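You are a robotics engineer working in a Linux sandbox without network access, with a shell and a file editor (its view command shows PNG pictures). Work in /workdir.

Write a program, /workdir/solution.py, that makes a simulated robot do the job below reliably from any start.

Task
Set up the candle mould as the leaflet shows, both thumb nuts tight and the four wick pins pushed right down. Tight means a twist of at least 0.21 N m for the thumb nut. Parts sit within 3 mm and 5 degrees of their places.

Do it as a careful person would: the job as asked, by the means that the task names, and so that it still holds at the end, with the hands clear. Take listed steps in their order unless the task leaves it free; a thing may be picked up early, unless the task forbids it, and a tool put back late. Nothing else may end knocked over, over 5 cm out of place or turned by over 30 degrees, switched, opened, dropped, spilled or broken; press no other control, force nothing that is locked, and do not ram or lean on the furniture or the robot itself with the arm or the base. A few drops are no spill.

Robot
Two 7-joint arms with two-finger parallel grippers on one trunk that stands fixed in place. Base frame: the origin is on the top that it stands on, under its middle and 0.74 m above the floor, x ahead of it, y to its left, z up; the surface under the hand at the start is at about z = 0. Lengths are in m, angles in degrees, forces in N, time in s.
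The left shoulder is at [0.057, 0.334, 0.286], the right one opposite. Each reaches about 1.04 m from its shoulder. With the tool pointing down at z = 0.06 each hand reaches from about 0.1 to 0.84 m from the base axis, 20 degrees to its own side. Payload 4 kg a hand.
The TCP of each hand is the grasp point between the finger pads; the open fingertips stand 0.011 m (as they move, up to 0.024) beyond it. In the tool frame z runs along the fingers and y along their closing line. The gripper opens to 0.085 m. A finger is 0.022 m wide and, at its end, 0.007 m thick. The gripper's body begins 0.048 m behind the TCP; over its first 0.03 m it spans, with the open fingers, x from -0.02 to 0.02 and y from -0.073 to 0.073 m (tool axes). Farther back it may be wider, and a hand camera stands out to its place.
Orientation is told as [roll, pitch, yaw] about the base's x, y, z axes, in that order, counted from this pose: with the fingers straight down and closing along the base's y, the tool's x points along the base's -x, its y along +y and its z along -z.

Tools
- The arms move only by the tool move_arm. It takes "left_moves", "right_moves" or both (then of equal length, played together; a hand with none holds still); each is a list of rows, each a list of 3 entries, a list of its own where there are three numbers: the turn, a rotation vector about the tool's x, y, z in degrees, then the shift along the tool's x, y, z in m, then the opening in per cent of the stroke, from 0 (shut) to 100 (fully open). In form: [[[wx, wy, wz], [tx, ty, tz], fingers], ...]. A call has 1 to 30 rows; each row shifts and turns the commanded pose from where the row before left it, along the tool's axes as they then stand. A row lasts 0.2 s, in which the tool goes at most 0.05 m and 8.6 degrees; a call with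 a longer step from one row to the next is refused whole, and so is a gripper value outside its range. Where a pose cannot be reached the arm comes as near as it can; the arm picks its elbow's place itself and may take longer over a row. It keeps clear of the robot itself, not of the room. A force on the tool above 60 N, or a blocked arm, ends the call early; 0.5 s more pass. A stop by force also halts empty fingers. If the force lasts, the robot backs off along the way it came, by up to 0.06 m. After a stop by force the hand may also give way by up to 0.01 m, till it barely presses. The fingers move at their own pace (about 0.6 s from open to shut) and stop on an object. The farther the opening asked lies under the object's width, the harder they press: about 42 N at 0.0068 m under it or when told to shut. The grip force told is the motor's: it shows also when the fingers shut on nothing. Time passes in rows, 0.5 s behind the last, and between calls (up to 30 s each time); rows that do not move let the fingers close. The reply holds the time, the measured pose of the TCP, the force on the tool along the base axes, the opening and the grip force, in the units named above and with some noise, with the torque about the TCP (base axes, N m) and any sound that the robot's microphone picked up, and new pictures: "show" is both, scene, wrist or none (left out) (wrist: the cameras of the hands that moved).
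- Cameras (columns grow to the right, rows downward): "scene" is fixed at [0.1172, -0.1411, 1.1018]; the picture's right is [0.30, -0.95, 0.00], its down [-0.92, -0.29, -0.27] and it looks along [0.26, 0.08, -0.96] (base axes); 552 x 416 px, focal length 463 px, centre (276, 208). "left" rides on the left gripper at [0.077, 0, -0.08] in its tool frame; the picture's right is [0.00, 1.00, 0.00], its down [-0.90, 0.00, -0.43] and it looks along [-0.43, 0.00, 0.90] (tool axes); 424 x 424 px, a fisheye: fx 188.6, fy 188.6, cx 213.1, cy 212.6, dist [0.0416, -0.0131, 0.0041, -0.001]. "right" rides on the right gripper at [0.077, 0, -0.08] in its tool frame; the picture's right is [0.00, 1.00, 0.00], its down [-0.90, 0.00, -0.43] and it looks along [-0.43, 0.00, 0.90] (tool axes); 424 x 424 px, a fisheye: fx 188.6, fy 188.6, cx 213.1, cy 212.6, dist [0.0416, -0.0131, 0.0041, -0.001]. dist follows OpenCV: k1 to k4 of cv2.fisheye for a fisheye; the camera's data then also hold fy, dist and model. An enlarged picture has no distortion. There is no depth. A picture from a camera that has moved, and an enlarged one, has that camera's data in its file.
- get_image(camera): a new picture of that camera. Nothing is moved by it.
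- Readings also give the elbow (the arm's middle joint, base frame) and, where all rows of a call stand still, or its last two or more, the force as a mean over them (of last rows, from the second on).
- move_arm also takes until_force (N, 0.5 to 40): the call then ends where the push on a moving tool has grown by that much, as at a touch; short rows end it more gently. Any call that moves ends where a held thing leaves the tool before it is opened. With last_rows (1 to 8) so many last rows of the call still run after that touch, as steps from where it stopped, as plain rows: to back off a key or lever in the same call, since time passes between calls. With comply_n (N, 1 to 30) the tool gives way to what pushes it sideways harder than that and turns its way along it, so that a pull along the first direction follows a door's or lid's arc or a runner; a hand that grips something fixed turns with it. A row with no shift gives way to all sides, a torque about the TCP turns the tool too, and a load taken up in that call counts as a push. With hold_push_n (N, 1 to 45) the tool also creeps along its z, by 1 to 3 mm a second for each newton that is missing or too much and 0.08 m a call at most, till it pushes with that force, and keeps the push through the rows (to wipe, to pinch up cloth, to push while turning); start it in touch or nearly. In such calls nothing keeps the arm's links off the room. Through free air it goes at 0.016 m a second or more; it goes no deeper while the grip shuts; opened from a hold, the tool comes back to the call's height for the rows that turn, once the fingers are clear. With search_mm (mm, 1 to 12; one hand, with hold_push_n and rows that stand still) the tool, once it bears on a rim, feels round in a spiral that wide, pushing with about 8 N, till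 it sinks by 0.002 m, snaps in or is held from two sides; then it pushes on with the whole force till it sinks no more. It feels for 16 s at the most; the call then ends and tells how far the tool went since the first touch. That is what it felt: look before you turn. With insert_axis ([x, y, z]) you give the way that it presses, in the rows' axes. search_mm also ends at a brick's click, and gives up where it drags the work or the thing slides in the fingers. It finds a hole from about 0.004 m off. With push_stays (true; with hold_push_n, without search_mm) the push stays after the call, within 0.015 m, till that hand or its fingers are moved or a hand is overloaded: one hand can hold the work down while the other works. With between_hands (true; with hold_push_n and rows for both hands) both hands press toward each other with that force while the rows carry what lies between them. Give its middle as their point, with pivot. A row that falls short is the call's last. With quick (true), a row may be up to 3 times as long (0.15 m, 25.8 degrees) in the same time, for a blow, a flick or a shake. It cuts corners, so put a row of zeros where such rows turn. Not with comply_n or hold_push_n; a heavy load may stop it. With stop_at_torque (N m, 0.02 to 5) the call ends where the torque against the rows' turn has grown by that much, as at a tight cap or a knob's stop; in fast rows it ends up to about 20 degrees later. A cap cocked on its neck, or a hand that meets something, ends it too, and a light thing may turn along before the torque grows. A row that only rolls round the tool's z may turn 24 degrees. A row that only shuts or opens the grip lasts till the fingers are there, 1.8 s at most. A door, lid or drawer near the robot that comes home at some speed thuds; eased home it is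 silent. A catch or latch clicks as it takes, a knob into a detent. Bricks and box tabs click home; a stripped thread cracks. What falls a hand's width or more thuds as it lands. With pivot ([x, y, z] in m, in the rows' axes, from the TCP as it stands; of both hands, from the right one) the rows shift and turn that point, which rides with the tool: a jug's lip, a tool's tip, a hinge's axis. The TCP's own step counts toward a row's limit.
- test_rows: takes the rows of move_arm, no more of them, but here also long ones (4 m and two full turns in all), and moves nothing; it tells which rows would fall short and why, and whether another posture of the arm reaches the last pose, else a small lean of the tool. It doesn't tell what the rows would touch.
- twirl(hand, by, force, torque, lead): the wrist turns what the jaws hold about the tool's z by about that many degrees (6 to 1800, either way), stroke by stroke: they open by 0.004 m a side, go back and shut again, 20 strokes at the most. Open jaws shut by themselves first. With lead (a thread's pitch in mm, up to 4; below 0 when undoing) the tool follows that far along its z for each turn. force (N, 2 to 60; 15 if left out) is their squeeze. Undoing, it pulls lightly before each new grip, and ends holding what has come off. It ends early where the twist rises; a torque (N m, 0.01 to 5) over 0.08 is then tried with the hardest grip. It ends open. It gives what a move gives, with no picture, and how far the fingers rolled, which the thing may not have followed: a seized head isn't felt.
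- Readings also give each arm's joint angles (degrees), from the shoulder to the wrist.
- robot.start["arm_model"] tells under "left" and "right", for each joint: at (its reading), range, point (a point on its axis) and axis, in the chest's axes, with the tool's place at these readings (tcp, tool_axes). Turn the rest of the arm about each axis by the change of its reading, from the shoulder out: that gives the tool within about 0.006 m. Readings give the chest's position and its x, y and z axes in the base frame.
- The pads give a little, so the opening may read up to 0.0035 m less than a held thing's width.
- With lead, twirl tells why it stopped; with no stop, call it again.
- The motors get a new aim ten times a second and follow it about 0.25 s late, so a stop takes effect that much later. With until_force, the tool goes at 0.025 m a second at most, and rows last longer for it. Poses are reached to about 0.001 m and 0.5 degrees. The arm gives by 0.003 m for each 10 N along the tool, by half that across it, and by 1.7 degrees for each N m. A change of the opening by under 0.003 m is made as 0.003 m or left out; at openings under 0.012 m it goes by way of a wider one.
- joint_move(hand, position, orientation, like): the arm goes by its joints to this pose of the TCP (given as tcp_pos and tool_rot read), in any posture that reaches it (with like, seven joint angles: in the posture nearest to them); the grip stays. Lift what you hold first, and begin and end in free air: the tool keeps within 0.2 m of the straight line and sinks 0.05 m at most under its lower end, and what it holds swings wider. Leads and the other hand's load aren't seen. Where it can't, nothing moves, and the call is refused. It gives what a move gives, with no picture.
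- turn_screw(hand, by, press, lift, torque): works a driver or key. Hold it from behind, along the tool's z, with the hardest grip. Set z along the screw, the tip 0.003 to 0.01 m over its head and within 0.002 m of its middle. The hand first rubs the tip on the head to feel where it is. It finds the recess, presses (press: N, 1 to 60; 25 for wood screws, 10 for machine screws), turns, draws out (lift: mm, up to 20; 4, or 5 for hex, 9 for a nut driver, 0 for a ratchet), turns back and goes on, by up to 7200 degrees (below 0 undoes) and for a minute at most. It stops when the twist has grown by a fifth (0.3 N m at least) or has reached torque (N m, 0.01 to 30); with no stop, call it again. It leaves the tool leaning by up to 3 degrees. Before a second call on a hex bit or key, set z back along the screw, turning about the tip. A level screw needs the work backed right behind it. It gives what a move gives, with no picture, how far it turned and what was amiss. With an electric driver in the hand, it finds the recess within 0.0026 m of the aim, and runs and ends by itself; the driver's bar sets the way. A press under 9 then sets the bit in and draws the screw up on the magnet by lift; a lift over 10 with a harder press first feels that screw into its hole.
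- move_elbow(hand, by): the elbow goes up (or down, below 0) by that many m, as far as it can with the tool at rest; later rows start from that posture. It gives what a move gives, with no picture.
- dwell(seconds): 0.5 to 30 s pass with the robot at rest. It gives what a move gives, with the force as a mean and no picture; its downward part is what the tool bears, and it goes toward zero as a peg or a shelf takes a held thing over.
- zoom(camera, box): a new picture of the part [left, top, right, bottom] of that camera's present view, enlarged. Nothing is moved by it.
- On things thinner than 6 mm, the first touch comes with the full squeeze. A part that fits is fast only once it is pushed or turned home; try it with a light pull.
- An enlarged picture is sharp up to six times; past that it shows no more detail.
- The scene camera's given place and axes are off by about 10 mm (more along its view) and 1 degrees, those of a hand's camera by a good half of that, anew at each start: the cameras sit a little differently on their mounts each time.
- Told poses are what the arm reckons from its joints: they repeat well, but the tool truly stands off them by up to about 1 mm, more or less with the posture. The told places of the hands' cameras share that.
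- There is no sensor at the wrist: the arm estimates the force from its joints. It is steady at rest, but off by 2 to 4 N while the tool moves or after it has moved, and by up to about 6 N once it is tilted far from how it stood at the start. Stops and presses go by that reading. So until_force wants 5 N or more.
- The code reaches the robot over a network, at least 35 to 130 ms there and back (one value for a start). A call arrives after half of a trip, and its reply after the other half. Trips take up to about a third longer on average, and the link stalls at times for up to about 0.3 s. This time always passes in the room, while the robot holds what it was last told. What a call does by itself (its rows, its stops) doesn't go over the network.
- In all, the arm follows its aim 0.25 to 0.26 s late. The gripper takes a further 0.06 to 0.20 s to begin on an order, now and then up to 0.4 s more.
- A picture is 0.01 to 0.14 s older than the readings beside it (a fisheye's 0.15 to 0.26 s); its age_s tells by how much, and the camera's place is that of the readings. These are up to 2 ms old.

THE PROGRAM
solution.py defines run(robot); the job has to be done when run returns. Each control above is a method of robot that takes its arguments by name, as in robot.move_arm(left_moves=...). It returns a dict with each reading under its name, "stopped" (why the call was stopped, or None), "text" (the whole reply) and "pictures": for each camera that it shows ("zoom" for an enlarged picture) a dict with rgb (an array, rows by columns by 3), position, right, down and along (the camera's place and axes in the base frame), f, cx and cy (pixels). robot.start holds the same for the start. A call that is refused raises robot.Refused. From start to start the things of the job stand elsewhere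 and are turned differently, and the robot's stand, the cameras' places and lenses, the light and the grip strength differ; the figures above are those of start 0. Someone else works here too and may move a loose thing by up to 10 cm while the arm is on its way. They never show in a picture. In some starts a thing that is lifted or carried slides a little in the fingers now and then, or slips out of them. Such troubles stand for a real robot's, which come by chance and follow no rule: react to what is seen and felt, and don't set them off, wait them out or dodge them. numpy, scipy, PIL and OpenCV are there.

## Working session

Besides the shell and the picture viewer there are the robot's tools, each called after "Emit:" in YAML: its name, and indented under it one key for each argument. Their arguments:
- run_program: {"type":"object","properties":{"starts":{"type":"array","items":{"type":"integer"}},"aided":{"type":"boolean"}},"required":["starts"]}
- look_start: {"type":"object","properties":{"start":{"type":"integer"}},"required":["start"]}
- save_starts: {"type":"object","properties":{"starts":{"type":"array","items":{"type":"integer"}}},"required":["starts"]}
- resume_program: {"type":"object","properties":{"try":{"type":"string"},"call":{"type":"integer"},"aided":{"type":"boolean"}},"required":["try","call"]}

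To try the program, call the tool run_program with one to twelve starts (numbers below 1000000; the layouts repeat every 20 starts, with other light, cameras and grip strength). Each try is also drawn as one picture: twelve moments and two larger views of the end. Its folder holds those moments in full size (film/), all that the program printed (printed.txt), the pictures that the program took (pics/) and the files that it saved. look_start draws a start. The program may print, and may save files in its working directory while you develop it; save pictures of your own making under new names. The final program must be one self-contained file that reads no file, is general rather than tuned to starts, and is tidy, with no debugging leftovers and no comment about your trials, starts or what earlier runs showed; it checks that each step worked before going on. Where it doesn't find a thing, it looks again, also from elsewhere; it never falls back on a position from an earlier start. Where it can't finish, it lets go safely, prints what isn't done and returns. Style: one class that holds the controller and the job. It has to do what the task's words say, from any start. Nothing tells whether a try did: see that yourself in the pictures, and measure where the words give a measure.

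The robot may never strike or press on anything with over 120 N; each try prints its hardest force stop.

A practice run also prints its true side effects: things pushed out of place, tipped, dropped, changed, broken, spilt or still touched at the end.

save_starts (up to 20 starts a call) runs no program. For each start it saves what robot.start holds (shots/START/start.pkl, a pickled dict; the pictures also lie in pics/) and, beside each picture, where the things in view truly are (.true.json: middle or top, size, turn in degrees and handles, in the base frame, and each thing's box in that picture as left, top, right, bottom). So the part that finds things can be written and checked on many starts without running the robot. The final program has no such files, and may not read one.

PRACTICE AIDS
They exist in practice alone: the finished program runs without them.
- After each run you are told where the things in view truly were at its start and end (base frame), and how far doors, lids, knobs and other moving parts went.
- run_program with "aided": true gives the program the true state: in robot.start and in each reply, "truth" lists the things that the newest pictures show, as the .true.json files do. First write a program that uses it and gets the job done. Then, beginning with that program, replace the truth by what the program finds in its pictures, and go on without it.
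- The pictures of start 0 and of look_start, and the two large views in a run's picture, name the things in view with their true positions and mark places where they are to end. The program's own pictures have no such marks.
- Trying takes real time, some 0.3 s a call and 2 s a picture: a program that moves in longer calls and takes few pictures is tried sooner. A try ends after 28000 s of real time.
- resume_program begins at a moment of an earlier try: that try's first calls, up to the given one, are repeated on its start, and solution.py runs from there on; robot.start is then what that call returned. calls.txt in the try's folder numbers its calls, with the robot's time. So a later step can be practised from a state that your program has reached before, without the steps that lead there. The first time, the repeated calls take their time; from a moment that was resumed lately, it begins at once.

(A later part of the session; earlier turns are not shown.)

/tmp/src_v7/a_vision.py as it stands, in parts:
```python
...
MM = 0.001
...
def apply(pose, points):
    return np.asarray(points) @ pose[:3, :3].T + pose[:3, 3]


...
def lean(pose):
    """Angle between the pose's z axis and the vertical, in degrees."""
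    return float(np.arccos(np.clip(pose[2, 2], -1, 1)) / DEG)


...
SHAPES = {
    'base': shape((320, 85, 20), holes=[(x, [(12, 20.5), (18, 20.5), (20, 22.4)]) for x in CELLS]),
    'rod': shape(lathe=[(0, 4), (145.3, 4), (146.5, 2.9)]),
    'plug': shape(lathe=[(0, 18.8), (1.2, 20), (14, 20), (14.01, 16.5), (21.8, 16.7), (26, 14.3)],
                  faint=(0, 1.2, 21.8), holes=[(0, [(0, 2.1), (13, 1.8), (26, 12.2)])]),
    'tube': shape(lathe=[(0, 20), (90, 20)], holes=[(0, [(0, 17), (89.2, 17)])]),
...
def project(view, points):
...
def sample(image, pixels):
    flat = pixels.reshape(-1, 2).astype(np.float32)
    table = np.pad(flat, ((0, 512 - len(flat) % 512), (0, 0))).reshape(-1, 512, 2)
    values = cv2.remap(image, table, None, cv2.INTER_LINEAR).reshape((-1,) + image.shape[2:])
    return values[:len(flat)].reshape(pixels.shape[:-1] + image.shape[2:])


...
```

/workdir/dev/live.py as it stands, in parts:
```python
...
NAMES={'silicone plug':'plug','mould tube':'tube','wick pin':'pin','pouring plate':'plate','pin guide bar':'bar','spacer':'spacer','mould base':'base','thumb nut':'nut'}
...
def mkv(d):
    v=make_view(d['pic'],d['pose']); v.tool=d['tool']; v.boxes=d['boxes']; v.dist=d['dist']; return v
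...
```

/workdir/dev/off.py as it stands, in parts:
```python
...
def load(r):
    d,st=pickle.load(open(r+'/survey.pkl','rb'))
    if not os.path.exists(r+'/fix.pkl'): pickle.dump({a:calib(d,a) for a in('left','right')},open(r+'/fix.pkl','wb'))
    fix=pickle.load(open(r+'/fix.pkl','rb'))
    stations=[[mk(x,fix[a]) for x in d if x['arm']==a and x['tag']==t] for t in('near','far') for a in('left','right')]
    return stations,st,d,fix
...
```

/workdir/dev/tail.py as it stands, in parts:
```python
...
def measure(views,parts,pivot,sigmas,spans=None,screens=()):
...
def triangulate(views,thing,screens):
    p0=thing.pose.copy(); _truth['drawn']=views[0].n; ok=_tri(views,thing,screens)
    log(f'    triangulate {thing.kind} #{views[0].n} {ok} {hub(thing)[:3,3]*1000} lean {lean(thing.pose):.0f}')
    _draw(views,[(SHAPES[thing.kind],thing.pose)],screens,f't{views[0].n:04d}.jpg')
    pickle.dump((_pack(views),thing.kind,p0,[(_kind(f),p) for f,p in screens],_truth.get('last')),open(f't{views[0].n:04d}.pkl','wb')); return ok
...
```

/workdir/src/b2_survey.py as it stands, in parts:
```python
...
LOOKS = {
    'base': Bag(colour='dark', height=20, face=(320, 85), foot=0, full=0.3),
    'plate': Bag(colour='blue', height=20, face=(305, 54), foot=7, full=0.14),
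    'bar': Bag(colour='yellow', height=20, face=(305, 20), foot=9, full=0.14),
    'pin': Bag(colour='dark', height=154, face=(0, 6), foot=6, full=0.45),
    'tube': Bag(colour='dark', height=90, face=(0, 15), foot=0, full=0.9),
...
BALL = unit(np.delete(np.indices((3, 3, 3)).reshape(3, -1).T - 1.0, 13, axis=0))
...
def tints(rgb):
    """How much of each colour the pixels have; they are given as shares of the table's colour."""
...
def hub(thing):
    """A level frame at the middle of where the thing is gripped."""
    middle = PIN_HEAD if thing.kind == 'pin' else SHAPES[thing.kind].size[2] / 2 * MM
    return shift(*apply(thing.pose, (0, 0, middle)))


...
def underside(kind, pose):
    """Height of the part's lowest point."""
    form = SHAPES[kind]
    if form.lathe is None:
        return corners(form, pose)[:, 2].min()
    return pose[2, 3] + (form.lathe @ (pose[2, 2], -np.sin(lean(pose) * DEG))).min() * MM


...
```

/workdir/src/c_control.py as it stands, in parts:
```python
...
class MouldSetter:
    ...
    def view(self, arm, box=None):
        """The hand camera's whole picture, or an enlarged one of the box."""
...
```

View /workdir/v/a.png

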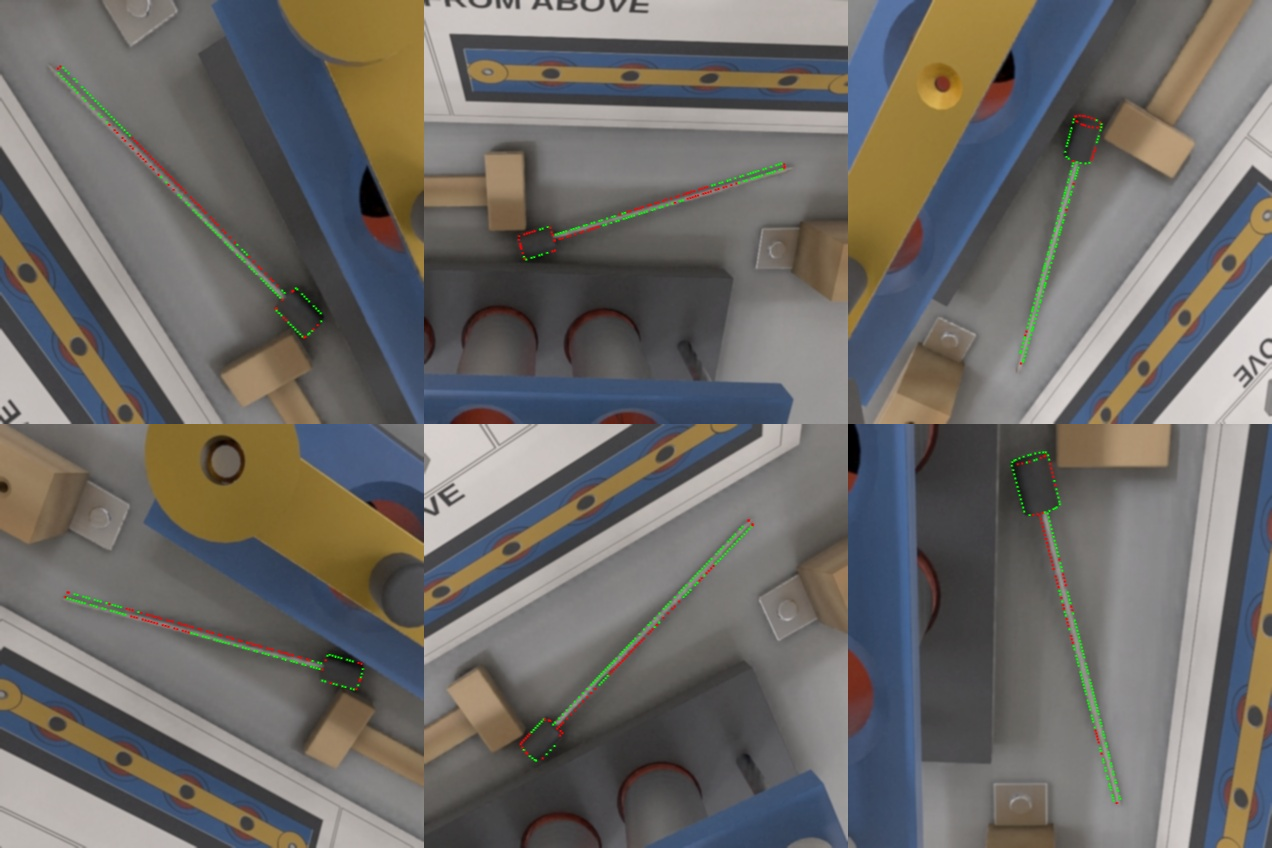

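```bash
cd /workdir && cat src/b2_survey.py
```

```text
# -------------------------------------------------------------- the survey

# What marks a part from above: a colour, the height at which it shows, the size of the patch that
# has it (length and width, or inner and outer radius) and the height of its foot, all in mm; then
# the patch's full contrast with its border.
LOOKS = {
    'base': Bag(colour='dark', height=20, face=(320, 85), foot=0, full=0.3),
    'plate': Bag(colour='blue', height=20, face=(305, 54), foot=7, full=0.14),
    'bar': Bag(colour='yellow', height=20, face=(305, 20), foot=9, full=0.14),
    'pin': Bag(colour='dark', height=154, face=(0, 6), foot=6, full=0.45),
    'tube': Bag(colour='dark', height=90, face=(0, 15), foot=0, full=0.9),
    'plug': Bag(colour='red', height=18, face=(0, 19), foot=0, full=0.18),
    'nut': Bag(colour='yellow', height=15, face=(0, 14), foot=0, full=0.14),
    'spacer': Bag(colour='light', height=20, face=(5, 10), foot=0, full=0.4),
}
LEAST_TINTS = {'plug': 0.12, 'spacer': 0.13, 'nut': 0.1, 'pin': 0.56}
MAP_POINTS = np.dstack([*(np.indices(MAP_SIZE) * MAP_STEP + MAP_CORNER[:, None, None]), np.zeros(MAP_SIZE)])
BALL = unit(np.delete(np.indices((3, 3, 3)).reshape(3, -1).T - 1.0, 13, axis=0))


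def fill_outline(mask, pixels):
    cv2.fillConvexPoly(mask, cv2.convexHull(np.rint(pixels).astype(np.int32)), 1)


def map_pixels(view):
    """Where each cell of the map lies in the picture."""
    return cv2.resize(np.float32(project(view, MAP_POINTS[2::5, 2::5])), MAP_SIZE[::-1])


def around(pose, radius):
    """The cells of the map within radius (m) of the pose."""
    return np.hypot(MAP_POINTS[..., 0] - pose[0, 3], MAP_POINTS[..., 1] - pose[1, 3]) < radius


def tints(rgb):
    """How much of each colour the pixels have; they are given as shares of the table's colour."""
    red, green, blue = np.moveaxis(rgb, -1, 0)
    total = red + green + blue + 0.1
    light = np.log(total / 3)
    return dict(red=(red - 2 * green + blue) / total, yellow=(green - blue) / total,
                blue=(blue - red) / total, light=light, dark=-light)


def make_chart(whole, tiles, limbs):
    """All that the camera sees from one place past its hand and the limbs, laid out on the map."""
    hidden = np.zeros(whole.rgb.shape[:2], np.uint8)
    for box in whole.boxes:
        fill_outline(hidden, project(whole, corners(Bag(bounds=box), whole.tool)))
    for centre in limbs:
        if apply(inv(whole.pose), centre)[2] > 0.06:
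            fill_outline(hidden, project(whole, centre + BALL * 0.05))
    pixels = map_pixels(whole)
    seen = (sample(cv2.dilate(hidden, np.ones((7, 7))), pixels) == 0) \
        & (norm(pixels - whole.centre, axis=2) < 0.98 * whole.centre.min())
    rgb = sample(np.float32(whole.rgb), pixels)
    rgb /= np.median(rgb[seen & around(whole.pose, 0.4)], axis=0)
    for tile in sorted(tiles, key=lambda tile: tile.f):
        pixels = map_pixels(tile)
        inside = seen & ((pixels > 1) & (pixels < len(tile.rgb) - 2)).all(2)
        if inside.any():
            patch = sample(np.float32(tile.rgb), pixels[inside])
            rgb[inside] = patch * np.median(rgb[inside] / (patch + 1), axis=0)
    return Bag(eye=whole.pose[:3, 3], whole=whole, tiles=tiles, seen=seen.astype(np.uint8), colours=tints(rgb))


def raised(chart, image, height):
    """A chart's image as it falls on the level plane at this height (m)."""
    scale = 1 - height / chart.eye[2]
    row, column = (chart.eye[:2] - MAP_CORNER) / MAP_STEP * (1 - scale)
    return cv2.warpAffine(image, np.array([[scale, 0, column], [0, scale, row]]), MAP_SIZE[::-1])


def on_chart(chart, points):
    """Column and row at which the chart shows each point."""
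    drop = chart.eye[2] / np.maximum(chart.eye[2] - points[..., 2:], 0.05)
    return ((chart.eye + (points - chart.eye) * drop)[..., 1::-1] - MAP_CORNER[::-1]) / MAP_STEP


def past_outlines(chart, outlines):
    """Where the chart shows something other than the outlined bodies."""
    known = np.zeros(MAP_SIZE, np.uint8)
    for points in outlines:
        fill_outline(known, on_chart(chart, points))
    return (cv2.dilate(known, np.ones((7, 7))) == 0) & (cv2.erode(chart.seen, np.ones((7, 7))) > 0)


def coloured(chart):
    return np.max([cv2.blur(chart.colours[colour], (3, 3)) for colour in ('red', 'yellow', 'blue')], axis=0) > 0.07


def round_candidates(charts, kind):
    """The places that best show the part's patch of colour, in two charts if possible."""
    look = LOOKS[kind]
    (inner, outer), height = look.face, look.height * MM
    x, y = (np.indices((23, 23)) - 11) * MAP_STEP / MM
    radius, sector = np.hypot(x, y), np.arctan2(y, x) // (np.pi / 2) % 4
    masks = [(radius >= inner) & (radius <= outer)] + [radius < inner - 1] * (inner > 0)
    masks += [(radius >= outer + 2) & (radius <= outer + 6) & (sector == k) for k in range(4)]
    scores = []
    for chart in charts:
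        image = raised(chart, chart.colours[look.colour].clip(-1, 1), height)
        face, *rest = (cv2.filter2D(image, -1, np.float32(mask / mask.sum())) for mask in masks)
        contrast = face - (np.max(rest, axis=0) + np.mean(rest, axis=0)) / 2
        seen = cv2.erode(raised(chart, chart.seen, height), np.ones((outer + 7,) * 2))
        scores.append(cv2.dilate(contrast.clip(0) * seen, np.ones((3, 3))))
    second, best = np.sort(scores, axis=0)[-2:]
    score, found = cv2.blur(0.3 * best + 0.7 * second, (3, 3)), []
    while len(found) < 12 and score.max() > look.full / 3:
        cell = np.unravel_index(score.argmax(), MAP_SIZE)
        found.append(Bag(kind=kind, pose=shift(*MAP_POINTS[cell][:2], height), contrast=score[cell]))
        cv2.circle(score, (int(cell[1]), int(cell[0])), outer + 3, 0, -1)
    return found


def long_candidates(charts, kind):
    """The places and turns that best show the part's strip of colour."""
    look, height, step, side = LOOKS[kind], LOOKS[kind].height * MM, 4 * MM, 480
    seen = [raised(chart, chart.seen, height) for chart in charts]
    images = [raised(chart, chart.colours[look.colour], height) for chart in charts]
    count = np.sum(seen, axis=0)
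    image = (np.multiply(images, seen).sum(0) / np.maximum(count, 1)).clip(0, 3 * look.full) * (count > 1)
    image = cv2.blur(np.float32(np.dstack([image, count < 2])), (3, 3))
    length, width = (int(size * MM / step) // 2 for size in look.face)
    found = []
    for yaw in range(0, 180, 2):
        grid = shift(x=0.3) @ spin(yaw) @ shift(-side * step / 2, -side * step / 2)
        to_map = np.column_stack([grid[:2, :2] * step, grid[:2, 3] - MAP_CORNER]) / MAP_STEP
        turned, unseen = cv2.split(cv2.warpAffine(image, to_map[::-1], (side, side), borderValue=(0, 1),
                                                  flags=cv2.INTER_LINEAR | cv2.WARP_INVERSE_MAP))
        flank, end = cv2.blur(turned + unseen, (2 * length + 1, 3)), cv2.blur(turned + unseen, (7, 2 * width + 1))
        border = [np.roll(flank, way * (width + 2), 0) for way in (-1, 1)]
        border += [np.roll(end, way * (length + 4), 1) for way in (-1, 1)]
        score = (cv2.blur(turned, (2 * length + 1, 2 * width + 1))
                 - (np.max(border, axis=0) + np.mean(border, axis=0)) / 2)
        score[cv2.blur(unseen, (2 * length + 1, 2 * width + 1), borderType=cv2.BORDER_REPLICATE) > 0.1] = 0
        y, x = np.unravel_index(score.argmax(), score.shape)
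        found.append(Bag(kind=kind, pose=grid @ shift(x * step, y * step), contrast=score[y, x]))
    found.sort(key=lambda thing: -thing.contrast)
    return [thing for k, thing in enumerate(found) if thing.contrast > look.full / 3
            and all(apart(thing.pose, other.pose) > 0.08 for other in found[:k])][:3]


def group(kind):
    """The shapes that make up a thing, in its own frame."""
    rods = [(SHAPES['rod'], shift(x * MM, 0, 0.02)) for x in RODS] * (kind == 'base')
    return [(SHAPES[kind], np.eye(4))] + rods


def hub(thing):
    """A level frame at the middle of where the thing is gripped."""
    middle = PIN_HEAD if thing.kind == 'pin' else SHAPES[thing.kind].size[2] / 2 * MM
    return shift(*apply(thing.pose, (0, 0, middle)))


def bodies(things):
    return [(form, thing.pose @ place) for thing in things for form, place in group(thing.kind)]


def underside(kind, pose):
    """Height of the part's lowest point."""
    form = SHAPES[kind]
    if form.lathe is None:
        return corners(form, pose)[:, 2].min()
    return pose[2, 3] + (form.lathe @ (pose[2, 2], -np.sin(lean(pose) * DEG))).min() * MM


def confirm(charts, thing, parts, screens):
    """Fits a candidate's edges in the nearest charts; sets its pose and the evidence for it."""
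    look, long = LOOKS[thing.kind], SHAPES[thing.kind].lathe is None
    thing.pose = at_height(thing.pose, look.foot * MM)
    spots = apply(at_height(thing.pose, look.height * MM), np.outer((0, -0.1, 0.1) if long else (0,), (1, 0, 0)))
    sigmas = {'plate': (8, 8, 6, 8, 2, 5), 'bar': (8, 8, 6, 0.3, 1, 5),
              'base': (8, 8, 0.3, 0.002, 0.002, 5)}.get(thing.kind, (5, 5, 0.3, 0.1, 0.1, 0.01))
    fits = []
    for chart in sorted(charts, key=lambda chart: norm(chart.eye - spots[0])):
        tiles = [tile for tile in chart.tiles if in_sight(tile, spots).any()]
        shown = raised(chart, chart.seen, look.height * MM)[tuple(map_cells(spots).T)].any()
        if tiles and shown and len(fits) < 3:
            tiles.sort(key=lambda tile: abs(project(tile, spots) - len(tile.rgb) / 2).max())
            found = thing
            for spans in ((28, 14, 0, 0, 0, 10), (5, 4, 0, 0, 0, 1.5)) if long else ((6, 6, 0, 0, 0, 0),):
                found = measure(tiles[:3 if long else 1], parts, found.pose, sigmas, spans, screens)
            fits.append(found)
    fits = sorted([found for found in fits if found.count >= 8], key=lambda found: -found.match)[:2]
    fits = [found for found in fits if apart(found.pose, fits[0].pose) < 0.007]
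    if fits:
        pose = frame(fits[0].pose[:3, :3], np.mean([found.pose[:3, 3] for found in fits], axis=0))
        thing.pose = shift(z=max(0, -underside(thing.kind, pose))) @ pose
    thing.match = np.mean([found.match for found in fits]) if fits else 0.0 if long or thing.kind == 'pin' else 0.5
    thing.evidence = min(1, thing.contrast / look.full) + thing.match
    return thing


def overlaps(thing, other):
    """Tells whether the thing's middle lies within the other one's outline."""
    place = apply(inv(other.pose), thing.pose[:3, 3])[:2] / MM
    return bool((abs(place) < SHAPES[other.kind].size[:2] / 2 + (16 if thing.kind == other.kind == 'pin' else 4)).all())


def in_rack(pin, pins):
    """Tells whether another pin stands beside this one at the rack's pitch."""
    return any(abs(apart(pin.pose, other.pose) - 0.039) < 0.006 for other in pins)


def find_things(charts, kind, count, known=()):
    """Up to count things of this kind that stand or lie as they are laid out, apart from the known ones."""
    finder = long_candidates if SHAPES[kind].lathe is None else round_candidates
    candidates = [confirm(charts, thing, group(kind), bodies(known)) for thing in finder(charts, kind)
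                  if not any(overlaps(thing, other) for other in known)]
    found = []
    for thing in candidates:
        thing.askew = False
        if kind == 'pin' and not in_rack(thing, [other for other in [*candidates, *known] if other.kind == kind]):
            thing.evidence -= 0.5
    for thing in sorted(candidates, key=lambda thing: -thing.evidence):
        if thing.evidence > (1.7 if kind == 'nut' else 1.2) and not any(overlaps(thing, other) for other in found):
            found.append(thing)
    return found[:count]


def tipped(kind, slopes, step):
    """Poses of a turned part that touches the table, tipped by the slopes, at turns of step degrees."""
    poses = [spin(yaw, slope) for slope in slopes
             for yaw in range(0, 180 if kind in REVERSIBLE and slope == 90 else 360, step)]
    return [shift(z=-underside(kind, pose)) @ pose for pose in poses]


def lying_poses(kind, step):
    return tipped(kind, {'plug': (90, 112), 'pin': (87.8,)}.get(kind, (90,)), step)


def is_racked(thing):
    return thing.kind == 'pin' and not thing.askew and lean(thing.pose) < 20


def leeway(thing):
    """By how much a turned part's height (mm), its two tilts and its turn may differ from what is known."""
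    tilt = 8 if thing.askew else 2 if is_racked(thing) else 0.1
    return 5 if thing.askew else 0.3, tilt, tilt, 0.01 + 8 * np.sin(lean(thing.pose) * DEG)


def has_colour(view, thing):
    """Tells whether the view shows the part's colour where the part should be."""
    look, centre = LOOKS[thing.kind], hub(thing)[:3, 3]
    rgb = sample(view.rgb, project(view, centre + BALL * 0.6 * look.face[1] * MM)) / (np.median(view.rgb, (0, 1)) + 1)
    return np.median(tints(rgb)[look.colour]) > LEAST_TINTS.get(thing.kind, -np.inf)


def identify(view, kind, place, floor, screens):
    """The part that the view shows near this place, or None; something may bear it up to the floor's height."""
    def refine(pose, askew, *searches):
        thing = Bag(kind=kind, pose=pose, askew=askew)
        found, sigmas = Bag(pose=hub(thing)), (9, 9, *leeway(thing))
        part = inv(found.pose) @ pose
        for spans in searches:
            found = measure([view], [(SHAPES[kind], part)], found.pose, sigmas, spans and (*spans, sigmas[5]), screens)
        thing.pose, thing.count = found.pose @ part, found.count
        # A rack hides a pin's foot.
        thing.match = (found.match + 0.15 * is_racked(thing)) * has_colour(view, thing)
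        return thing

    def start(rest, height):
        return shift(*(place[:2] - hub(Bag(kind=kind, pose=rest))[:2, 3]), height) @ rest

    rests = [shift(z=LOOKS[kind].foot * MM)] + [upside_down(kind)] * (kind in ('plug', 'nut'))
    rests += lying_poses(kind, 15) * (kind != 'pin')
    fits = [refine(start(rest, 0), False, (28, 28, 0, 0, 0), None) for rest in rests if floor < 0.01]
    if kind != 'pin' and not any(found.match > 0.75 and found.count > 40 for found in fits):
        rests += tipped(kind, (25, 55, 150), 45) * (kind in ('plug', 'nut'))
        rough = [refine(start(rest, floor), True, (28, 28, 0, 0, 0)) for rest in rests]
        rough.sort(key=lambda found: -found.count * found.match)
        fits += [refine(found.pose, True, (3, 3, 10, 12, 12), None, None) for found in rough[:6]]
    fits = [found for found in fits if found.match > 0.6 and found.count > 25 and underside(kind, found.pose) > -0.004]
    return max(fits, key=lambda found: found.count * (1.6 - 0.6 / found.match) * (1 - 0.15 * found.askew), default=None)


def triangulate(views, thing, screens):
    """Refits a roughly known part in the first view, then in all; tells whether they bear it out."""
    form, centre = SHAPES[thing.kind], hub(thing)[:3, 3]
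    for count, spans in ((1, (24, 24, 0, 0, 0, 8)), (3, (2, 2, 36, 0, 24, 0)), (3, (3, 3, 8, 0, 8, 2)), (3, None)):
        ray = unit(centre - views[0].pose[:3, 3])
        side = unit(np.cross(ray, thing.pose[:3, 2]))
        pivot = frame(np.column_stack([np.cross(side, ray), side, ray]), centre)
        part = inv(pivot) @ thing.pose
        sigmas = (9, 9, 9, 8, 8, 8) if count > 1 else (9, 9, 0.3, 0.1, 0.1, 8)
        pivot = measure(views[:count], [(form, part)], pivot, sigmas, spans, screens).pose
        thing.pose, centre = pivot @ part, pivot[:3, 3]
    fits = [measure([view], [(form, part)], pivot, (2, 2, 2, 1, 1, 1), (2, 2, 0, 0, 0, 0), screens) for view in views]
    agree = sum(found.match > 0.5 and found.count > 25 and has_colour(view, thing) for view, found in zip(views, fits))
    return agree > 1 and underside(thing.kind, thing.pose) > -0.006


def blob_places(charts, kind, blobs):
    """For each blob of a part's size, the place in it that most looks like a fallen part of this kind."""
    seen = np.array([raised(chart, chart.seen, 0.012) for chart in charts])
    colour = sum(raised(chart, chart.colours[LOOKS[kind].colour], 0.012) * mask for chart, mask in zip(charts, seen))
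    colour = cv2.blur(np.float32(colour / np.maximum(seen.sum(0), 1)), (7, 7))
    count, labels, sizes, _ = cv2.connectedComponentsWithStats(np.uint8(blobs))
    masks = (labels == k for k in range(1, count) if 40 < sizes[k, cv2.CC_STAT_AREA] < 3000)
    return [shift(*(MAP_POINTS[mask].mean(0) if kind == 'tube' else MAP_POINTS[mask][colour[mask].argmax()]))
            for mask in masks]


def thin_lines(charts, outlines):
    """The ends of thin grey lines that the charts agree on, and how well they do."""
    masks = []
    for chart in charts:
        grey = past_outlines(chart, outlines) & (cv2.dilate(np.uint8(coloured(chart)), np.ones((5, 5))) == 0)
        light = np.float32(chart.colours['light'])
        masks.append(np.uint8(grey & (abs(light - cv2.medianBlur(light, 5)) > 0.035)))
    fields = [cv2.GaussianBlur(np.float32(mask), (0, 0), 1) for mask in masks]
    heights = np.array(list(product(np.arange(0.002, 0.18, 0.005), repeat=2)))[..., None]
    for chart, mask in zip(charts, masks):
        strokes = cv2.HoughLinesP(mask, 1, DEG, 20, None, 24, 3)
        for stroke in () if strokes is None else strokes.reshape(-1, 2, 2):
            ends = MAP_POINTS[stroke[:, 1], stroke[:, 0]]
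            ends = ends + (chart.eye - ends) * heights / chart.eye[2]
            points = np.linspace(ends[:, 0], ends[:, 1], 24)
            shown = [sample(field, on_chart(other, points)).mean(0) for other, field in zip(charts, fields)]
            support = (np.sum(shown, axis=0) - np.max(shown, axis=0)) * (norm(ends[:, 0] - ends[:, 1], axis=1) < 0.15)
            if support.max() > 0.15:
                yield *ends[support.argmax()], support.max()


def fallen_pins(charts, outlines):
    """Poses of the heads of what may be pins: thin lines with a dark end, the likeliest first."""
    darks, found = [np.float32(chart.colours['dark'].clip(0, 1)) for chart in charts], []
    for one, other, support in thin_lines(charts, outlines):
        for foot, way in ((one, unit(other - one)), (other, unit(one - other))):
            path = foot + np.outer(np.arange(norm(other - one) - 0.015, 0.165, 0.002), way)
            shown = [sample(dark, on_chart(chart, path)) for chart, dark in zip(charts, darks)]
            darkness = np.mean(np.minimum(np.array(shown)[:, :-5], np.array(shown)[:, 5:]), axis=0)
            pose = shift(*path[darkness.argmax() + 2]) @ spin(np.arctan2(way[1], way[0]) / DEG, np.arccos(way[2]) / DEG)
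            if darkness.max() > 0.25 and pose[2, 3] > -0.01:
                found.append((support * darkness.max(), pose))
    poses = [pose for _, pose in sorted(found, key=lambda pair: -pair[0])]
    return [pose for k, pose in enumerate(poses) if all(apart(pose, other) > 0.012 for other in poses[:k])]


LEAFLET = shape(lines=[((0, -211, 0), (0, 211, 0)), ((145, -211, 268), (145, 211, 268))]
                + [((0, y, 0), (145, y, 268)) for y in (-211, 211)])
WALL = shape(lines=[((0, -900, 0), (0, 700, 0))])


def find_furniture(charts, pins):
    """The lower edges of the leaflet, which stands beside the pin rack, and of the wall behind it."""
    places = np.array([pin.pose[:2, 3] for pin in pins])
    across = np.linalg.svd(places - places.mean(0))[2][1]
    across *= np.sign(across[0])
    leaflet = shift(*places.mean(0)) @ spin(np.arctan2(across[1], across[0]) / DEG) @ shift(0.09, 0.3)
    views = [chart.whole for chart in charts]
    fits = [Bag(pose=leaflet @ shift(y=side)) for side in (-0.1, 0, 0.1)]
    for spans in ((70, 70, 0, 0, 0, 10), (20, 20, 0, 0, 0, 2)):
        fits = [measure(views, [(LEAFLET, np.eye(4))], found.pose, (30, 30, 0.1, 0.01, 0.01, 3), spans) for found in fits]
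    leaflet = max(fits, key=lambda found: found.match).pose
    wall = leaflet @ shift(x=0.21)
    for spans in ((60, 0, 0, 0, 0, 8), (14, 0, 0, 0, 0, 1)):
        wall = measure(views, [(WALL, np.eye(4))], wall, (30, 0.1, 0.1, 0.01, 0.01, 3), spans).pose
    return leaflet, wall


def clutter_heights(charts, outlines):
    """Heights of everything that all charts show as not being bare table, but for the outlined bodies;
    and where some chart does show bare table."""
    masks = []
    for chart in charts:
        open_view, light = past_outlines(chart, outlines), cv2.blur(chart.colours['light'], (3, 3))
        busy = coloured(chart) | (cv2.morphologyEx(light, cv2.MORPH_GRADIENT, np.ones((3, 3))) > 0.14)
        busy = cv2.morphologyEx(np.uint8(busy & open_view), cv2.MORPH_CLOSE, np.ones((13, 13)))
        busy = cv2.dilate(busy, np.ones((4, 4)))
        masks.append(np.uint8(busy + 64 * (open_view & (busy == 0))))
    heights, standing, bare = np.zeros(MAP_SIZE, np.float32), None, None
    for height in np.arange(0.004, 0.29, 0.008):
        votes = np.array([raised(chart, mask, height) for chart, mask in zip(charts, masks)])
        if standing is None:
            ground = np.uint8((votes.max(0) == 1) & (votes.sum(0) > 1))
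            standing, bare = cv2.morphologyEx(ground, cv2.MORPH_OPEN, np.ones((7, 7))) > 0, votes.max(0) > 1
        standing &= cv2.dilate(np.uint8(votes.max(0) == 1), np.ones((5, 5))) > 0
        heights[standing] = height + 0.004
    return heights, bare
```

```bash
cd /workdir && cat > dev/t41.py <<'E'
exec(open('/workdir/dev/live.py').read())
INV={v:k for k,v in NAMES.items()}
for f in sorted(glob.glob('runs/02*/t[0-9]*.pkl')+glob.glob('runs/019*/t[0-9]*.pkl')):
    vs,kind,p0,scr,T=pickle.load(open(f,'rb'))
    if len(sys.argv)>1 and kind not in sys.argv[1:]: continue
    vs=[mkv(d) for d in vs]; scr=[(SHAPES[k],p) for k,p in scr]
    th=Bag(kind=kind,pose=p0.copy(),askew=True); ok=triangulate(vs,th,scr)
    mid=apply(th.pose,(0,0,SHAPES[kind].size[2]/2000))
    d=min([norm(np.array(t['centre'])-mid) for t in T or [] if t['name']==INV[kind]],default=9)*1000
    fits=[measure([v],[(SHAPES[kind],np.eye(4))],th.pose,(2,2,2,1,1,1),None,scr) for v in vs]
    al=measure(vs,[(SHAPES[kind],np.eye(4))],th.pose,(2,2,2,1,1,1),None,scr)
    def tint(view):
        look,centre=LOOKS[kind],hub(th)[:3,3]
        rgb=sample(view.rgb,project(view,centre+BALL*.6*look.face[1]*MM))/(np.median(view.rgb,(0,1))+1)
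        return np.median(tints(rgb)[look.colour])
    print(f[5:],kind,ok,f'd{d:.0f} lean{lean(th.pose):.0f} under{underside(kind,th.pose)*1000:.0f} all {al.match:.2f}/{al.count}',' '.join(f'{x.match:.2f}/{x.count}/{tint(v):.2f}' for x,v in zip(fits,vs)),flush=True)
E
python dev/t41.py pin 2>&1 | tail -70
```

```text
020_start149/t0873.pkl pin False d38 lean50 under-64 all 0.25/106 0.21/29/0.64 0.38/44/0.28 0.29/49/0.16
020_start149/t0886.pkl pin False d528 lean87 under156 all 0.24/47 0.43/6/-0.79 0.36/5/-0.80 0.21/35/0.20
020_start149/t0917.pkl pin False d494 lean105 under148 all 0.18/58 0.20/24/-0.48 0.07/10/-0.65 0.44/27/0.11
020_start149/t0929.pkl pin False d161 lean38 under-34 all 0.18/64 0.40/27/0.09 0.13/19/0.80 0.13/20/0.97
020_start149/t0949.pkl pin False d467 lean124 under110 all 0.23/94 0.17/24/-0.03 0.07/10/0.06 0.45/61/0.30
020_start149/t0972.pkl pin False d672 lean50 under56 all 0.17/70 0.27/26/-0.08 0.16/25/-0.13 0.15/22/-0.27
020_start149/t0985.pkl pin False d651 lean80 under144 all 0.15/61 0.08/12/-0.03 0.43/43/0.25 0.03/5/-0.07
020_start149/t1000.pkl pin False d652 lean58 under68 all 0.07/28 0.00/0/-0.18 0.14/18/-1.31 0.13/18/-1.34
020_start149/t1025.pkl pin False d836 lean117 under89 all 0.08/41 0.08/16/-0.16 0.10/17/-0.38 0.06/8/-0.15
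020_start149/t1038.pkl pin False d662 lean71 under117 all 0.16/67 0.10/17/-1.07 0.27/37/-0.09 0.14/16/-0.06
020_start149/t1052.pkl pin False d910 lean40 under-38 all 0.13/54 0.09/10/0.30 0.09/15/0.55 0.25/33/-0.20
020_start149/t1074.pkl pin False d588 lean69 under108 all 0.15/61 0.43/52/0.20 0.06/7/-0.20 0.04/6/-0.86
020_start149/t1089.pkl pin False d734 lean131 under85 all 0.05/26 0.14/16/1.30 0.03/5/-0.15 0.05/8/-0.19
020_start149/t1101.pkl pin False d731 lean69 under80 all 0.03/17 0.03/5/0.14 0.03/5/-0.03 0.07/11/-0.06
020_start149/t1124.pkl pin False d650 lean91 under80 all 0.22/109 0.28/47/-1.12 0.19/31/0.08 0.21/37/-0.18
020_start149/t1138.pkl pin False d603 lean37 under38 all 0.12/40 0.22/16/-0.11 0.05/7/-0.42 0.12/16/-0.10
020_start149/t1150.pkl pin False d649 lean46 under72 all 0.13/49 0.07/12/-0.37 0.18/26/-0.04 0.18/11/0.12
020_start149/t1264.pkl pin False d547 lean48 under-3 all 0.15/76 0.20/42/-0.19 0.10/18/0.02 0.11/13/-0.47
020_start149/t1276.pkl pin False d535 lean44 under-39 all 0.18/66 0.41/45/1.01 0.07/11/-0.18 0.10/10/-0.29
020_start149/t1289.pkl pin False d139 lean93 under-12 all 0.18/85 0.20/31/0.14 0.21/29/0.43 0.19/36/0.27
020_start149/t1314.pkl pin True d4 lean87 under-3 all 0.57/289 0.57/98/0.77 0.57/83/0.94 0.61/117/0.68
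020_start149/t1326.pkl pin False d82 lean87 under-9 all 0.27/129 0.34/42/0.28 0.25/43/0.15 0.25/46/0.13
020_start149/t1338.pkl pin False d26 lean104 under-21 all 0.32/142 0.26/36/0.27 0.38/55/0.29 0.29/46/0.26
020_start149/t1367.pkl pin False d439 lean35 under-14 all 0.07/25 0.03/4/-0.35 0.01/1/-0.25 0.23/23/0.48
020_start149/t1379.pkl pin False d455 lean37 under-47 all 0.09/32 0.03/3/-0.25 0.07/8/-0.35 0.24/26/0.78
020_start149/t1391.pkl pin False d459 lean62 under133 all 0.16/76 0.17/30/-0.60 0.14/27/-0.09 0.31/32/0.33
020_start149/t1413.pkl pin False d419 lean74 under110 all 0.14/71 0.20/33/-0.19 0.14/23/-0.62 0.12/22/0.55
020_start149/t1426.pkl pin False d421 lean61 under106 all 0.13/33 0.10/9/-0.55 0.07/5/-0.64 0.19/18/-0.13
020_start149/t1439.pkl pin False d496 lean71 under16 all 0.37/141 0.38/45/-0.23 0.15/16/0.73 0.56/86/-0.16
020_start149/t1463.pkl pin False d513 lean127 under71 all 0.15/68 0.43/58/-0.10 0.02/3/-0.10 0.04/6/-0.61
020_start149/t1477.pkl pin False d528 lean58 under-9 all 0.19/82 0.08/11/-0.08 0.19/29/-0.17 0.39/53/0.48
020_start149/t1490.pkl pin False d528 lean26 under71 all 0.24/70 0.16/21/0.14 0.36/39/0.77 0.23/11/0.85
020_start149/t1517.pkl pin False d291 lean81 under23 all 0.45/57 0.23/9/0.13 0.44/17/0.15 0.64/32/0.24
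020_start149/t1537.pkl pin False d482 lean132 under57 all 0.06/28 0.10/19/-0.19 0.06/7/1.11 0.03/6/-0.26
020_start149/t1549.pkl pin False d534 lean56 under69 all 0.12/58 0.09/18/-0.23 0.12/19/-0.16 0.09/15/0.77
020_start149/t1574.pkl pin False d508 lean43 under-15 all 0.09/36 0.01/1/-0.02 0.15/19/-0.27 0.12/17/0.10
020_start149/t1594.pkl pin False d411 lean23 under-1 all 0.07/28 0.09/11/0.02 0.02/3/0.09 0.15/17/0.24
020_start149/t1610.pkl pin False d854 lean80 under-7 all 0.22/109 0.23/35/0.28 0.23/41/-0.08 0.27/43/-0.15
020_start149/t1634.pkl pin False d510 lean23 under53 all 0.10/43 0.23/30/0.05 0.05/7/-0.53 0.08/13/-0.07
020_start149/t1647.pkl pin False d408 lean89 under162 all 0.19/62 0.00/0/-1.16 0.03/4/-0.73 0.39/58/-1.28
020_start149/t1659.pkl pin False d457 lean90 under152 all 0.03/8 0.58/7/-0.10 0.01/1/0.07 0.00/0/-0.17
020_start149/t1681.pkl pin False d843 lean126 under3 all 0.09/44 0.12/19/0.15 0.04/6/-0.35 0.12/20/-0.23
020_start149/t1694.pkl pin False d572 lean135 under31 all 0.09/44 0.10/16/0.50 0.10/17/0.11 0.08/13/-0.19
020_start149/t1711.pkl pin False d142 lean29 under68 all 0.09/37 0.36/20/0.21 0.05/8/-0.08 0.04/9/-0.04
020_start149/t1744.pkl pin False d803 lean152 under42 all 0.10/33 0.09/15/-0.13 0.12/15/-0.29 0.09/3/0.06
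020_start149/t1757.pkl pin False d471 lean16 under22 all 0.16/49 0.37/38/-1.05 0.04/4/-0.09 0.05/5/-0.10
020_start149/t1769.pkl pin False d506 lean39 under-6 all 0.10/41 0.08/13/-0.80 0.08/12/-1.12 0.12/12/0.02
020_start149/t1886.pkl pin False d525 lean39 under-49 all 0.15/52 0.06/7/-0.29 0.05/6/-0.39 0.34/38/-0.21
020_start149/t1901.pkl pin False d210 lean58 under-68 all 0.37/161 0.74/92/-0.08 0.18/25/0.03 0.26/45/-0.03
020_start149/t1913.pkl pin False d202 lean90 under-14 all 0.41/210 0.40/72/0.01 0.43/63/0.05 0.40/74/0.06
021_start142/t0955.pkl pin False d7 lean83 under-14 all 0.51/253 0.51/92/0.85 0.44/72/0.82 0.65/100/0.86
021_start142/t0971.pkl pin False d20 lean87 under-3 all 0.47/249 0.52/100/0.23 0.56/97/0.44 0.45/75/0.33
021_start142/t0987.pkl pin False d49 lean82 under4 all 0.30/150 0.31/42/0.23 0.41/74/0.36 0.30/53/0.42
021_start142/t1013.pkl pin False d53 lean80 under-14 all 0.23/108 0.25/46/-0.29 0.17/29/-0.22 0.30/33/-0.21
021_start142/t1029.pkl pin False d33 lean91 under-7 all 0.38/142 0.54/37/0.25 0.25/40/1.93 0.43/63/1.37
021_start142/t1045.pkl pin False d51 lean11 under-28 all 0.17/40 0.20/18/0.06 0.16/9/0.63 0.10/8/-0.20
021_start142/t1074.pkl pin False d26 lean50 under-52 all 0.38/126 0.22/27/1.08 0.51/71/0.43 0.33/22/0.04
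021_start142/t1090.pkl pin False d4 lean85 under-7 all 0.56/307 0.42/72/0.94 0.61/106/0.80 0.68/140/0.73
021_start142/t1106.pkl pin False d86 lean65 under-29 all 0.45/178 0.72/131/0.41 0.41/75/0.41 0.07/2/0.17
021_start142/t1132.pkl pin False d84 lean85 under-37 all 0.29/116 0.30/44/-0.05 0.23/40/-0.16 0.36/29/0.22
021_start142/t1148.pkl pin False d13 lean110 under-28 all 0.31/164 0.42/70/-0.26 0.28/48/-0.29 0.27/50/-0.22
021_start142/t1164.pkl pin False d58 lean88 under25 all 0.45/222 0.41/68/-0.15 0.51/69/0.30 0.44/84/0.21
021_start142/t1193.pkl pin False d145 lean76 under-82 all 0.48/218 0.82/112/0.31 0.39/58/-0.13 0.32/54/0.05
021_start142/t1231.pkl pin False d31 lean95 under-8 all 0.42/231 0.40/68/-0.19 0.41/73/-0.15 0.46/92/-0.17
021_start142/t1257.pkl pin False d64 lean83 under7 all 0.20/82 0.27/37/0.24 0.15/26/0.45 0.30/27/0.39
021_start142/t1273.pkl pin False d148 lean96 under58 all 0.23/128 0.11/22/0.21 0.53/103/0.41 0.06/11/-0.02
021_start142/t1286.pkl pin False d128 lean102 under-3 all 0.25/141 0.16/30/0.13 0.39/67/-0.08 0.23/46/0.06
021_start142/t1311.pkl pin False d5 lean91 under-6 all 0.43/227 0.40/78/-0.19 0.43/70/-0.15 0.49/85/-0.32
021_start142/t1358.pkl pin False d180 lean34 under53 all 0.09/36 0.08/14/-0.05 0.06/10/-0.08 0.27/15/-0.31
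021_start142/t1370.pkl pin False d113 lean128 under24 all 0.09/44 0.06/11/-0.05 0.13/21/-0.01 0.07/10/0.02
```

```bash
cd /workdir && sed -n 1,228p src/a_vision.py
```

```text
"""Sets up the candle mould: plugs, tubes, plate, spacers, bar, thumb nuts, wick pins.

Parts are found in the hand cameras' pictures and measured by fitting their edges.
Every move is planned against a height map of the table. Poses are 4 x 4 matrices
in metres; the shapes of the parts and of the hand are given in millimetres.
"""
from contextlib import contextmanager, suppress
from functools import lru_cache
from itertools import product
from types import SimpleNamespace as Bag

import cv2
import numpy as np
from numpy.linalg import inv, norm
from scipy.spatial import cKDTree
from scipy.spatial.transform import Rotation

MM = 0.001
DEG = np.pi / 180
UNITS = np.repeat([MM, DEG], 3)


# ---------------------------------------------------------------- geometry

def turn(vector):
    return Rotation.from_rotvec(vector).as_matrix()


def twist(rotation):
    return Rotation.from_matrix(rotation[:3, :3]).as_rotvec()


def frame(rotation=np.eye(3), place=(0, 0, 0)):
    pose = np.eye(4)
    pose[:3, :3], pose[:3, 3] = rotation, place
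    return pose


def shift(x=0.0, y=0.0, z=0.0):
    return frame(place=(x, y, z))


def spin(yaw=0.0, tilt=0.0, roll=0.0):
    return frame(Rotation.from_euler('xyz', [roll, tilt, yaw], degrees=True).as_matrix())


def apply(pose, points):
    return np.asarray(points) @ pose[:3, :3].T + pose[:3, 3]


def unit(vectors):
    return vectors / (norm(vectors, axis=-1, keepdims=True) + 1e-12)


def lean(pose):
    """Angle between the pose's z axis and the vertical, in degrees."""
    return float(np.arccos(np.clip(pose[2, 2], -1, 1)) / DEG)


def heading(pose):
    """Turn of the pose's x axis about the vertical, in degrees."""
    return np.arctan2(pose[1, 0], pose[0, 0]) / DEG


def apart(one, other):
    """Level distance between two poses."""
    return norm(one[:2, 3] - other[:2, 3])


def at_height(pose, z):
    return shift(z=z - pose[2, 3]) @ pose


DOWN = frame(np.diag([-1.0, 1.0, -1.0]))


# ------------------------------------------------------------------ shapes

def segment(start, end):
    """Points along a straight edge, each with the edge's direction."""
    start, end = np.array(start, float), np.array(end, float)
    count = max(2, int(norm(end - start) / 1.5))
    points = start + np.outer((np.arange(count) + 0.5) / count, end - start)
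    return np.hstack([points, np.tile(unit(end - start), (count, 1))])


def circle(x, z, radius):
    angle = np.linspace(0, 2 * np.pi, int(20 + 4 * radius), endpoint=False)
    cos, sin = np.cos(angle), np.sin(angle)
    return np.column_stack([x + radius * cos, radius * sin, z + 0 * cos, -sin, cos, 0 * cos])


def shape(box=None, lathe=None, holes=(), lines=(), faint=()):
    """A box or a turned body (rows of height and radius) with turned holes along x.

    The body's edges at the faint heights show in a picture only where they are its outline.
    """
    form = Bag(lathe=None, faint=faint, holes=[(x, np.array(rows, float)) for x, rows in holes])
    edges = [segment(*line) for line in lines]
    edges += [circle(x, z, r) for x, rows in holes for z, r in rows]
    if lathe:
        form.lathe = np.array(lathe, float)
        edges += [circle(0, z, r) for z, r in lathe if z not in faint]
        box = (2 * form.lathe[:, 1].max(),) * 2 + (lathe[-1][0],)
    elif box:
        ring = [(x * box[0] / 2, y * box[1] / 2) for x, y in ((-1, -1), (1, -1), (1, 1), (-1, 1))]
        for here, before in zip(ring, ring[-1:] + ring):
            edges += [segment(here + (z,), before + (z,)) for z in (0, box[2])]
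            edges.append(segment(here + (0,), here + (box[2],)))
    form.size = np.array(box or (0, 0, 0), float)
    form.bounds = form.size * [[-0.5, -0.5, 0], [0.5, 0.5, 1]]
    form.edges, form.reach = edges, norm(np.vstack(edges)[:, :3], axis=1).max()
    return form


def corners(form, pose):
    box = np.stack(np.meshgrid(*form.bounds.T), -1).reshape(-1, 3)
    return apply(pose, box * MM)


def upside_down(kind):
    """The move that puts a part's top where its foot was."""
    return shift(z=SHAPES[kind].size[2] * MM) @ spin(0, 180)


def solid(form, points):
    """Tells which points, all within the shape's bounds, lie in its material."""
    x, y, z = np.moveaxis(points, -1, 0)
    full = (z > 0.05) & (z < form.size[2] - 0.05)
    if form.lathe is not None:
        full &= np.hypot(x, y) < np.interp(z, *form.lathe.T) - 0.1
    for middle, rows in form.holes:
        full &= (np.hypot(x - middle, y) > np.interp(z, *rows.T) + 0.1) | (z < rows[0, 0])
    return full


def pierce(bounds, pose, points, eye):
    """Where the rays from the points to the eye enter and leave each box."""
    back = inv(pose)
    start = apply(back, points) / MM
    ray = apply(back, eye) / MM - start
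    reach, ray = norm(ray, axis=1), unit(ray) + 1e-9
    steps = (bounds[..., None, :] - start) / ray
    near = np.maximum(steps.min(-3).max(-1), 0.4)
    far = np.minimum(steps.max(-3).min(-1), reach)
    return start, ray, near, far


def hides(form, pose, points, eye):
    start, ray, near, far = pierce(form.bounds, pose, points, eye)
    hit = far > near
    steps = near[hit, None] + np.outer((far - near)[hit], np.linspace(0, 1, 32) ** 1.5)
    hit[hit] = solid(form, start[hit, None] + ray[hit, None] * steps[..., None]).any(1)
    return hit


def silhouette(form, eye):
    """The side lines and faint edges of a turned body as seen from the eye (in the shape's frame)."""
    if form.lathe is None:
        return []
    lines, runs = [], np.diff(form.lathe, axis=0, prepend=0)
    for (z0, r0), (z1, r1), before, after in zip(form.lathe, form.lathe[1:], runs, runs[1:]):
        ratio = (r0 + (r1 - r0) * (eye[2] - z0) / (z1 - z0)) / (norm(eye[:2]) + 1e-9)
        if z1 - z0 > 2 and abs(ratio) < 0.95:
            for angle in np.arctan2(eye[1], eye[0]) + np.arccos(ratio) * np.array([-1, 1]):
                cos, sin = np.cos(angle), np.sin(angle)
                lines.append(segment((r0 * cos, r0 * sin, z0), (r1 * cos, r1 * sin, z1)))
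        if z0 in form.faint:
            ring = circle(0, z0, r0)
            facing = [(ring[:, :2] @ eye[:2] / r0 - r0) * up - (eye[2] - z0) * out for up, out in (before, after)]
            lines.append(ring[np.prod(facing, axis=0) < 0])
    return lines


CELLS = (-90, -30, 30, 90)
RODS = (-137.5, 137.5)
LONG = ('plate', 'bar')
REVERSIBLE = ('tube', 'spacer')
PIN_HEAD = 0.1455
SHAPES = {
    'base': shape((320, 85, 20), holes=[(x, [(12, 20.5), (18, 20.5), (20, 22.4)]) for x in CELLS]),
    'rod': shape(lathe=[(0, 4), (145.3, 4), (146.5, 2.9)]),
    'plug': shape(lathe=[(0, 18.8), (1.2, 20), (14, 20), (14.01, 16.5), (21.8, 16.7), (26, 14.3)],
                  faint=(0, 1.2, 21.8), holes=[(0, [(0, 2.1), (13, 1.8), (26, 12.2)])]),
    'tube': shape(lathe=[(0, 20), (90, 20)], holes=[(0, [(0, 17), (89.2, 17)])]),
    'plate': shape((305, 54, 13), holes=[(x, [(7.7, 15.8), (13, 20.9)]) for x in CELLS]
                   + [(x, [(11, 4.4), (13, 6.35)]) for x in RODS]),
    'spacer': shape(lathe=[(0, 10), (20, 10)], holes=[(0, [(19, 4.5), (20, 5.5)])]),
    'bar': shape((305, 20, 10), holes=[(x, [(6.5, 1.9), (10, 5.25)]) for x in CELLS]
                 + [(x, [(8, 4.5), (10, 6.5)]) for x in RODS]),
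    'nut': shape(lathe=[(0, 8), (4, 8), (4.01, 15), (16, 15)], holes=[(0, [(4, 4.2), (16, 4.2)])]),
    'pin': shape(lathe=[(0, 1.5), (136, 1.5), (136.01, 6.8), (154.5, 6.8)]),
}


# ---------------------------------------------------------------- the hand

def fingertip(width):
    """How far the fingertips stand beyond the TCP at this opening (mm)."""
    return np.sqrt(57.5 ** 2 - (width / 2 - 5.6) ** 2) - 33


def finger_pads(width):
    """The edges of the finger pads that the hand's own camera sees."""
    end = fingertip(width) + 0.4
    root = end - 37.4
    lines = []
    for side in (-1, 1):
        face, seam, back = (side * (width / 2 + depth) for depth in (0.05, 1.6, 6.68))
        lines += [((11, y, root + 1), (11, y, end - 6)) for y in (face, seam, back)]
        lines += [((-11, face, root + 1), (-11, face, end - 6)), ((11, seam, root), (11, back, root)),
                  ((10, face, root), (-10, face, root)), ((5, face, end), (-5, face, end))]
    return shape(lines=lines)


def finger_boxes(width):
    """Boxes round the fingers, their links and the front of the gripper's body."""
    end, half = fingertip(width), width / 2
    rows = [(11, half, half + 7, end - 38, end), (11.5, half + 7, half + 13, end - 38, end - 6)]
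    levels = np.linspace(end - 38, -66, 5)
    outer = np.linspace(half + 32, 62 + width / 7, 5)
    inner = np.linspace(half, 0, 5)
    rows += [(19.5, inner[k + 1], outer[k + 1], levels[k + 1], levels[k]) for k in range(4)]
    rows += [(19.5, 0, outer[-1], -95, -66), (20, 0, 38, -80, -48)]
    return np.array([[[-x, min(side * a, side * b), z0], [x, max(side * a, side * b), z1]]
                     for x, a, b, z0, z1 in rows for side in (-1, 1)])
```

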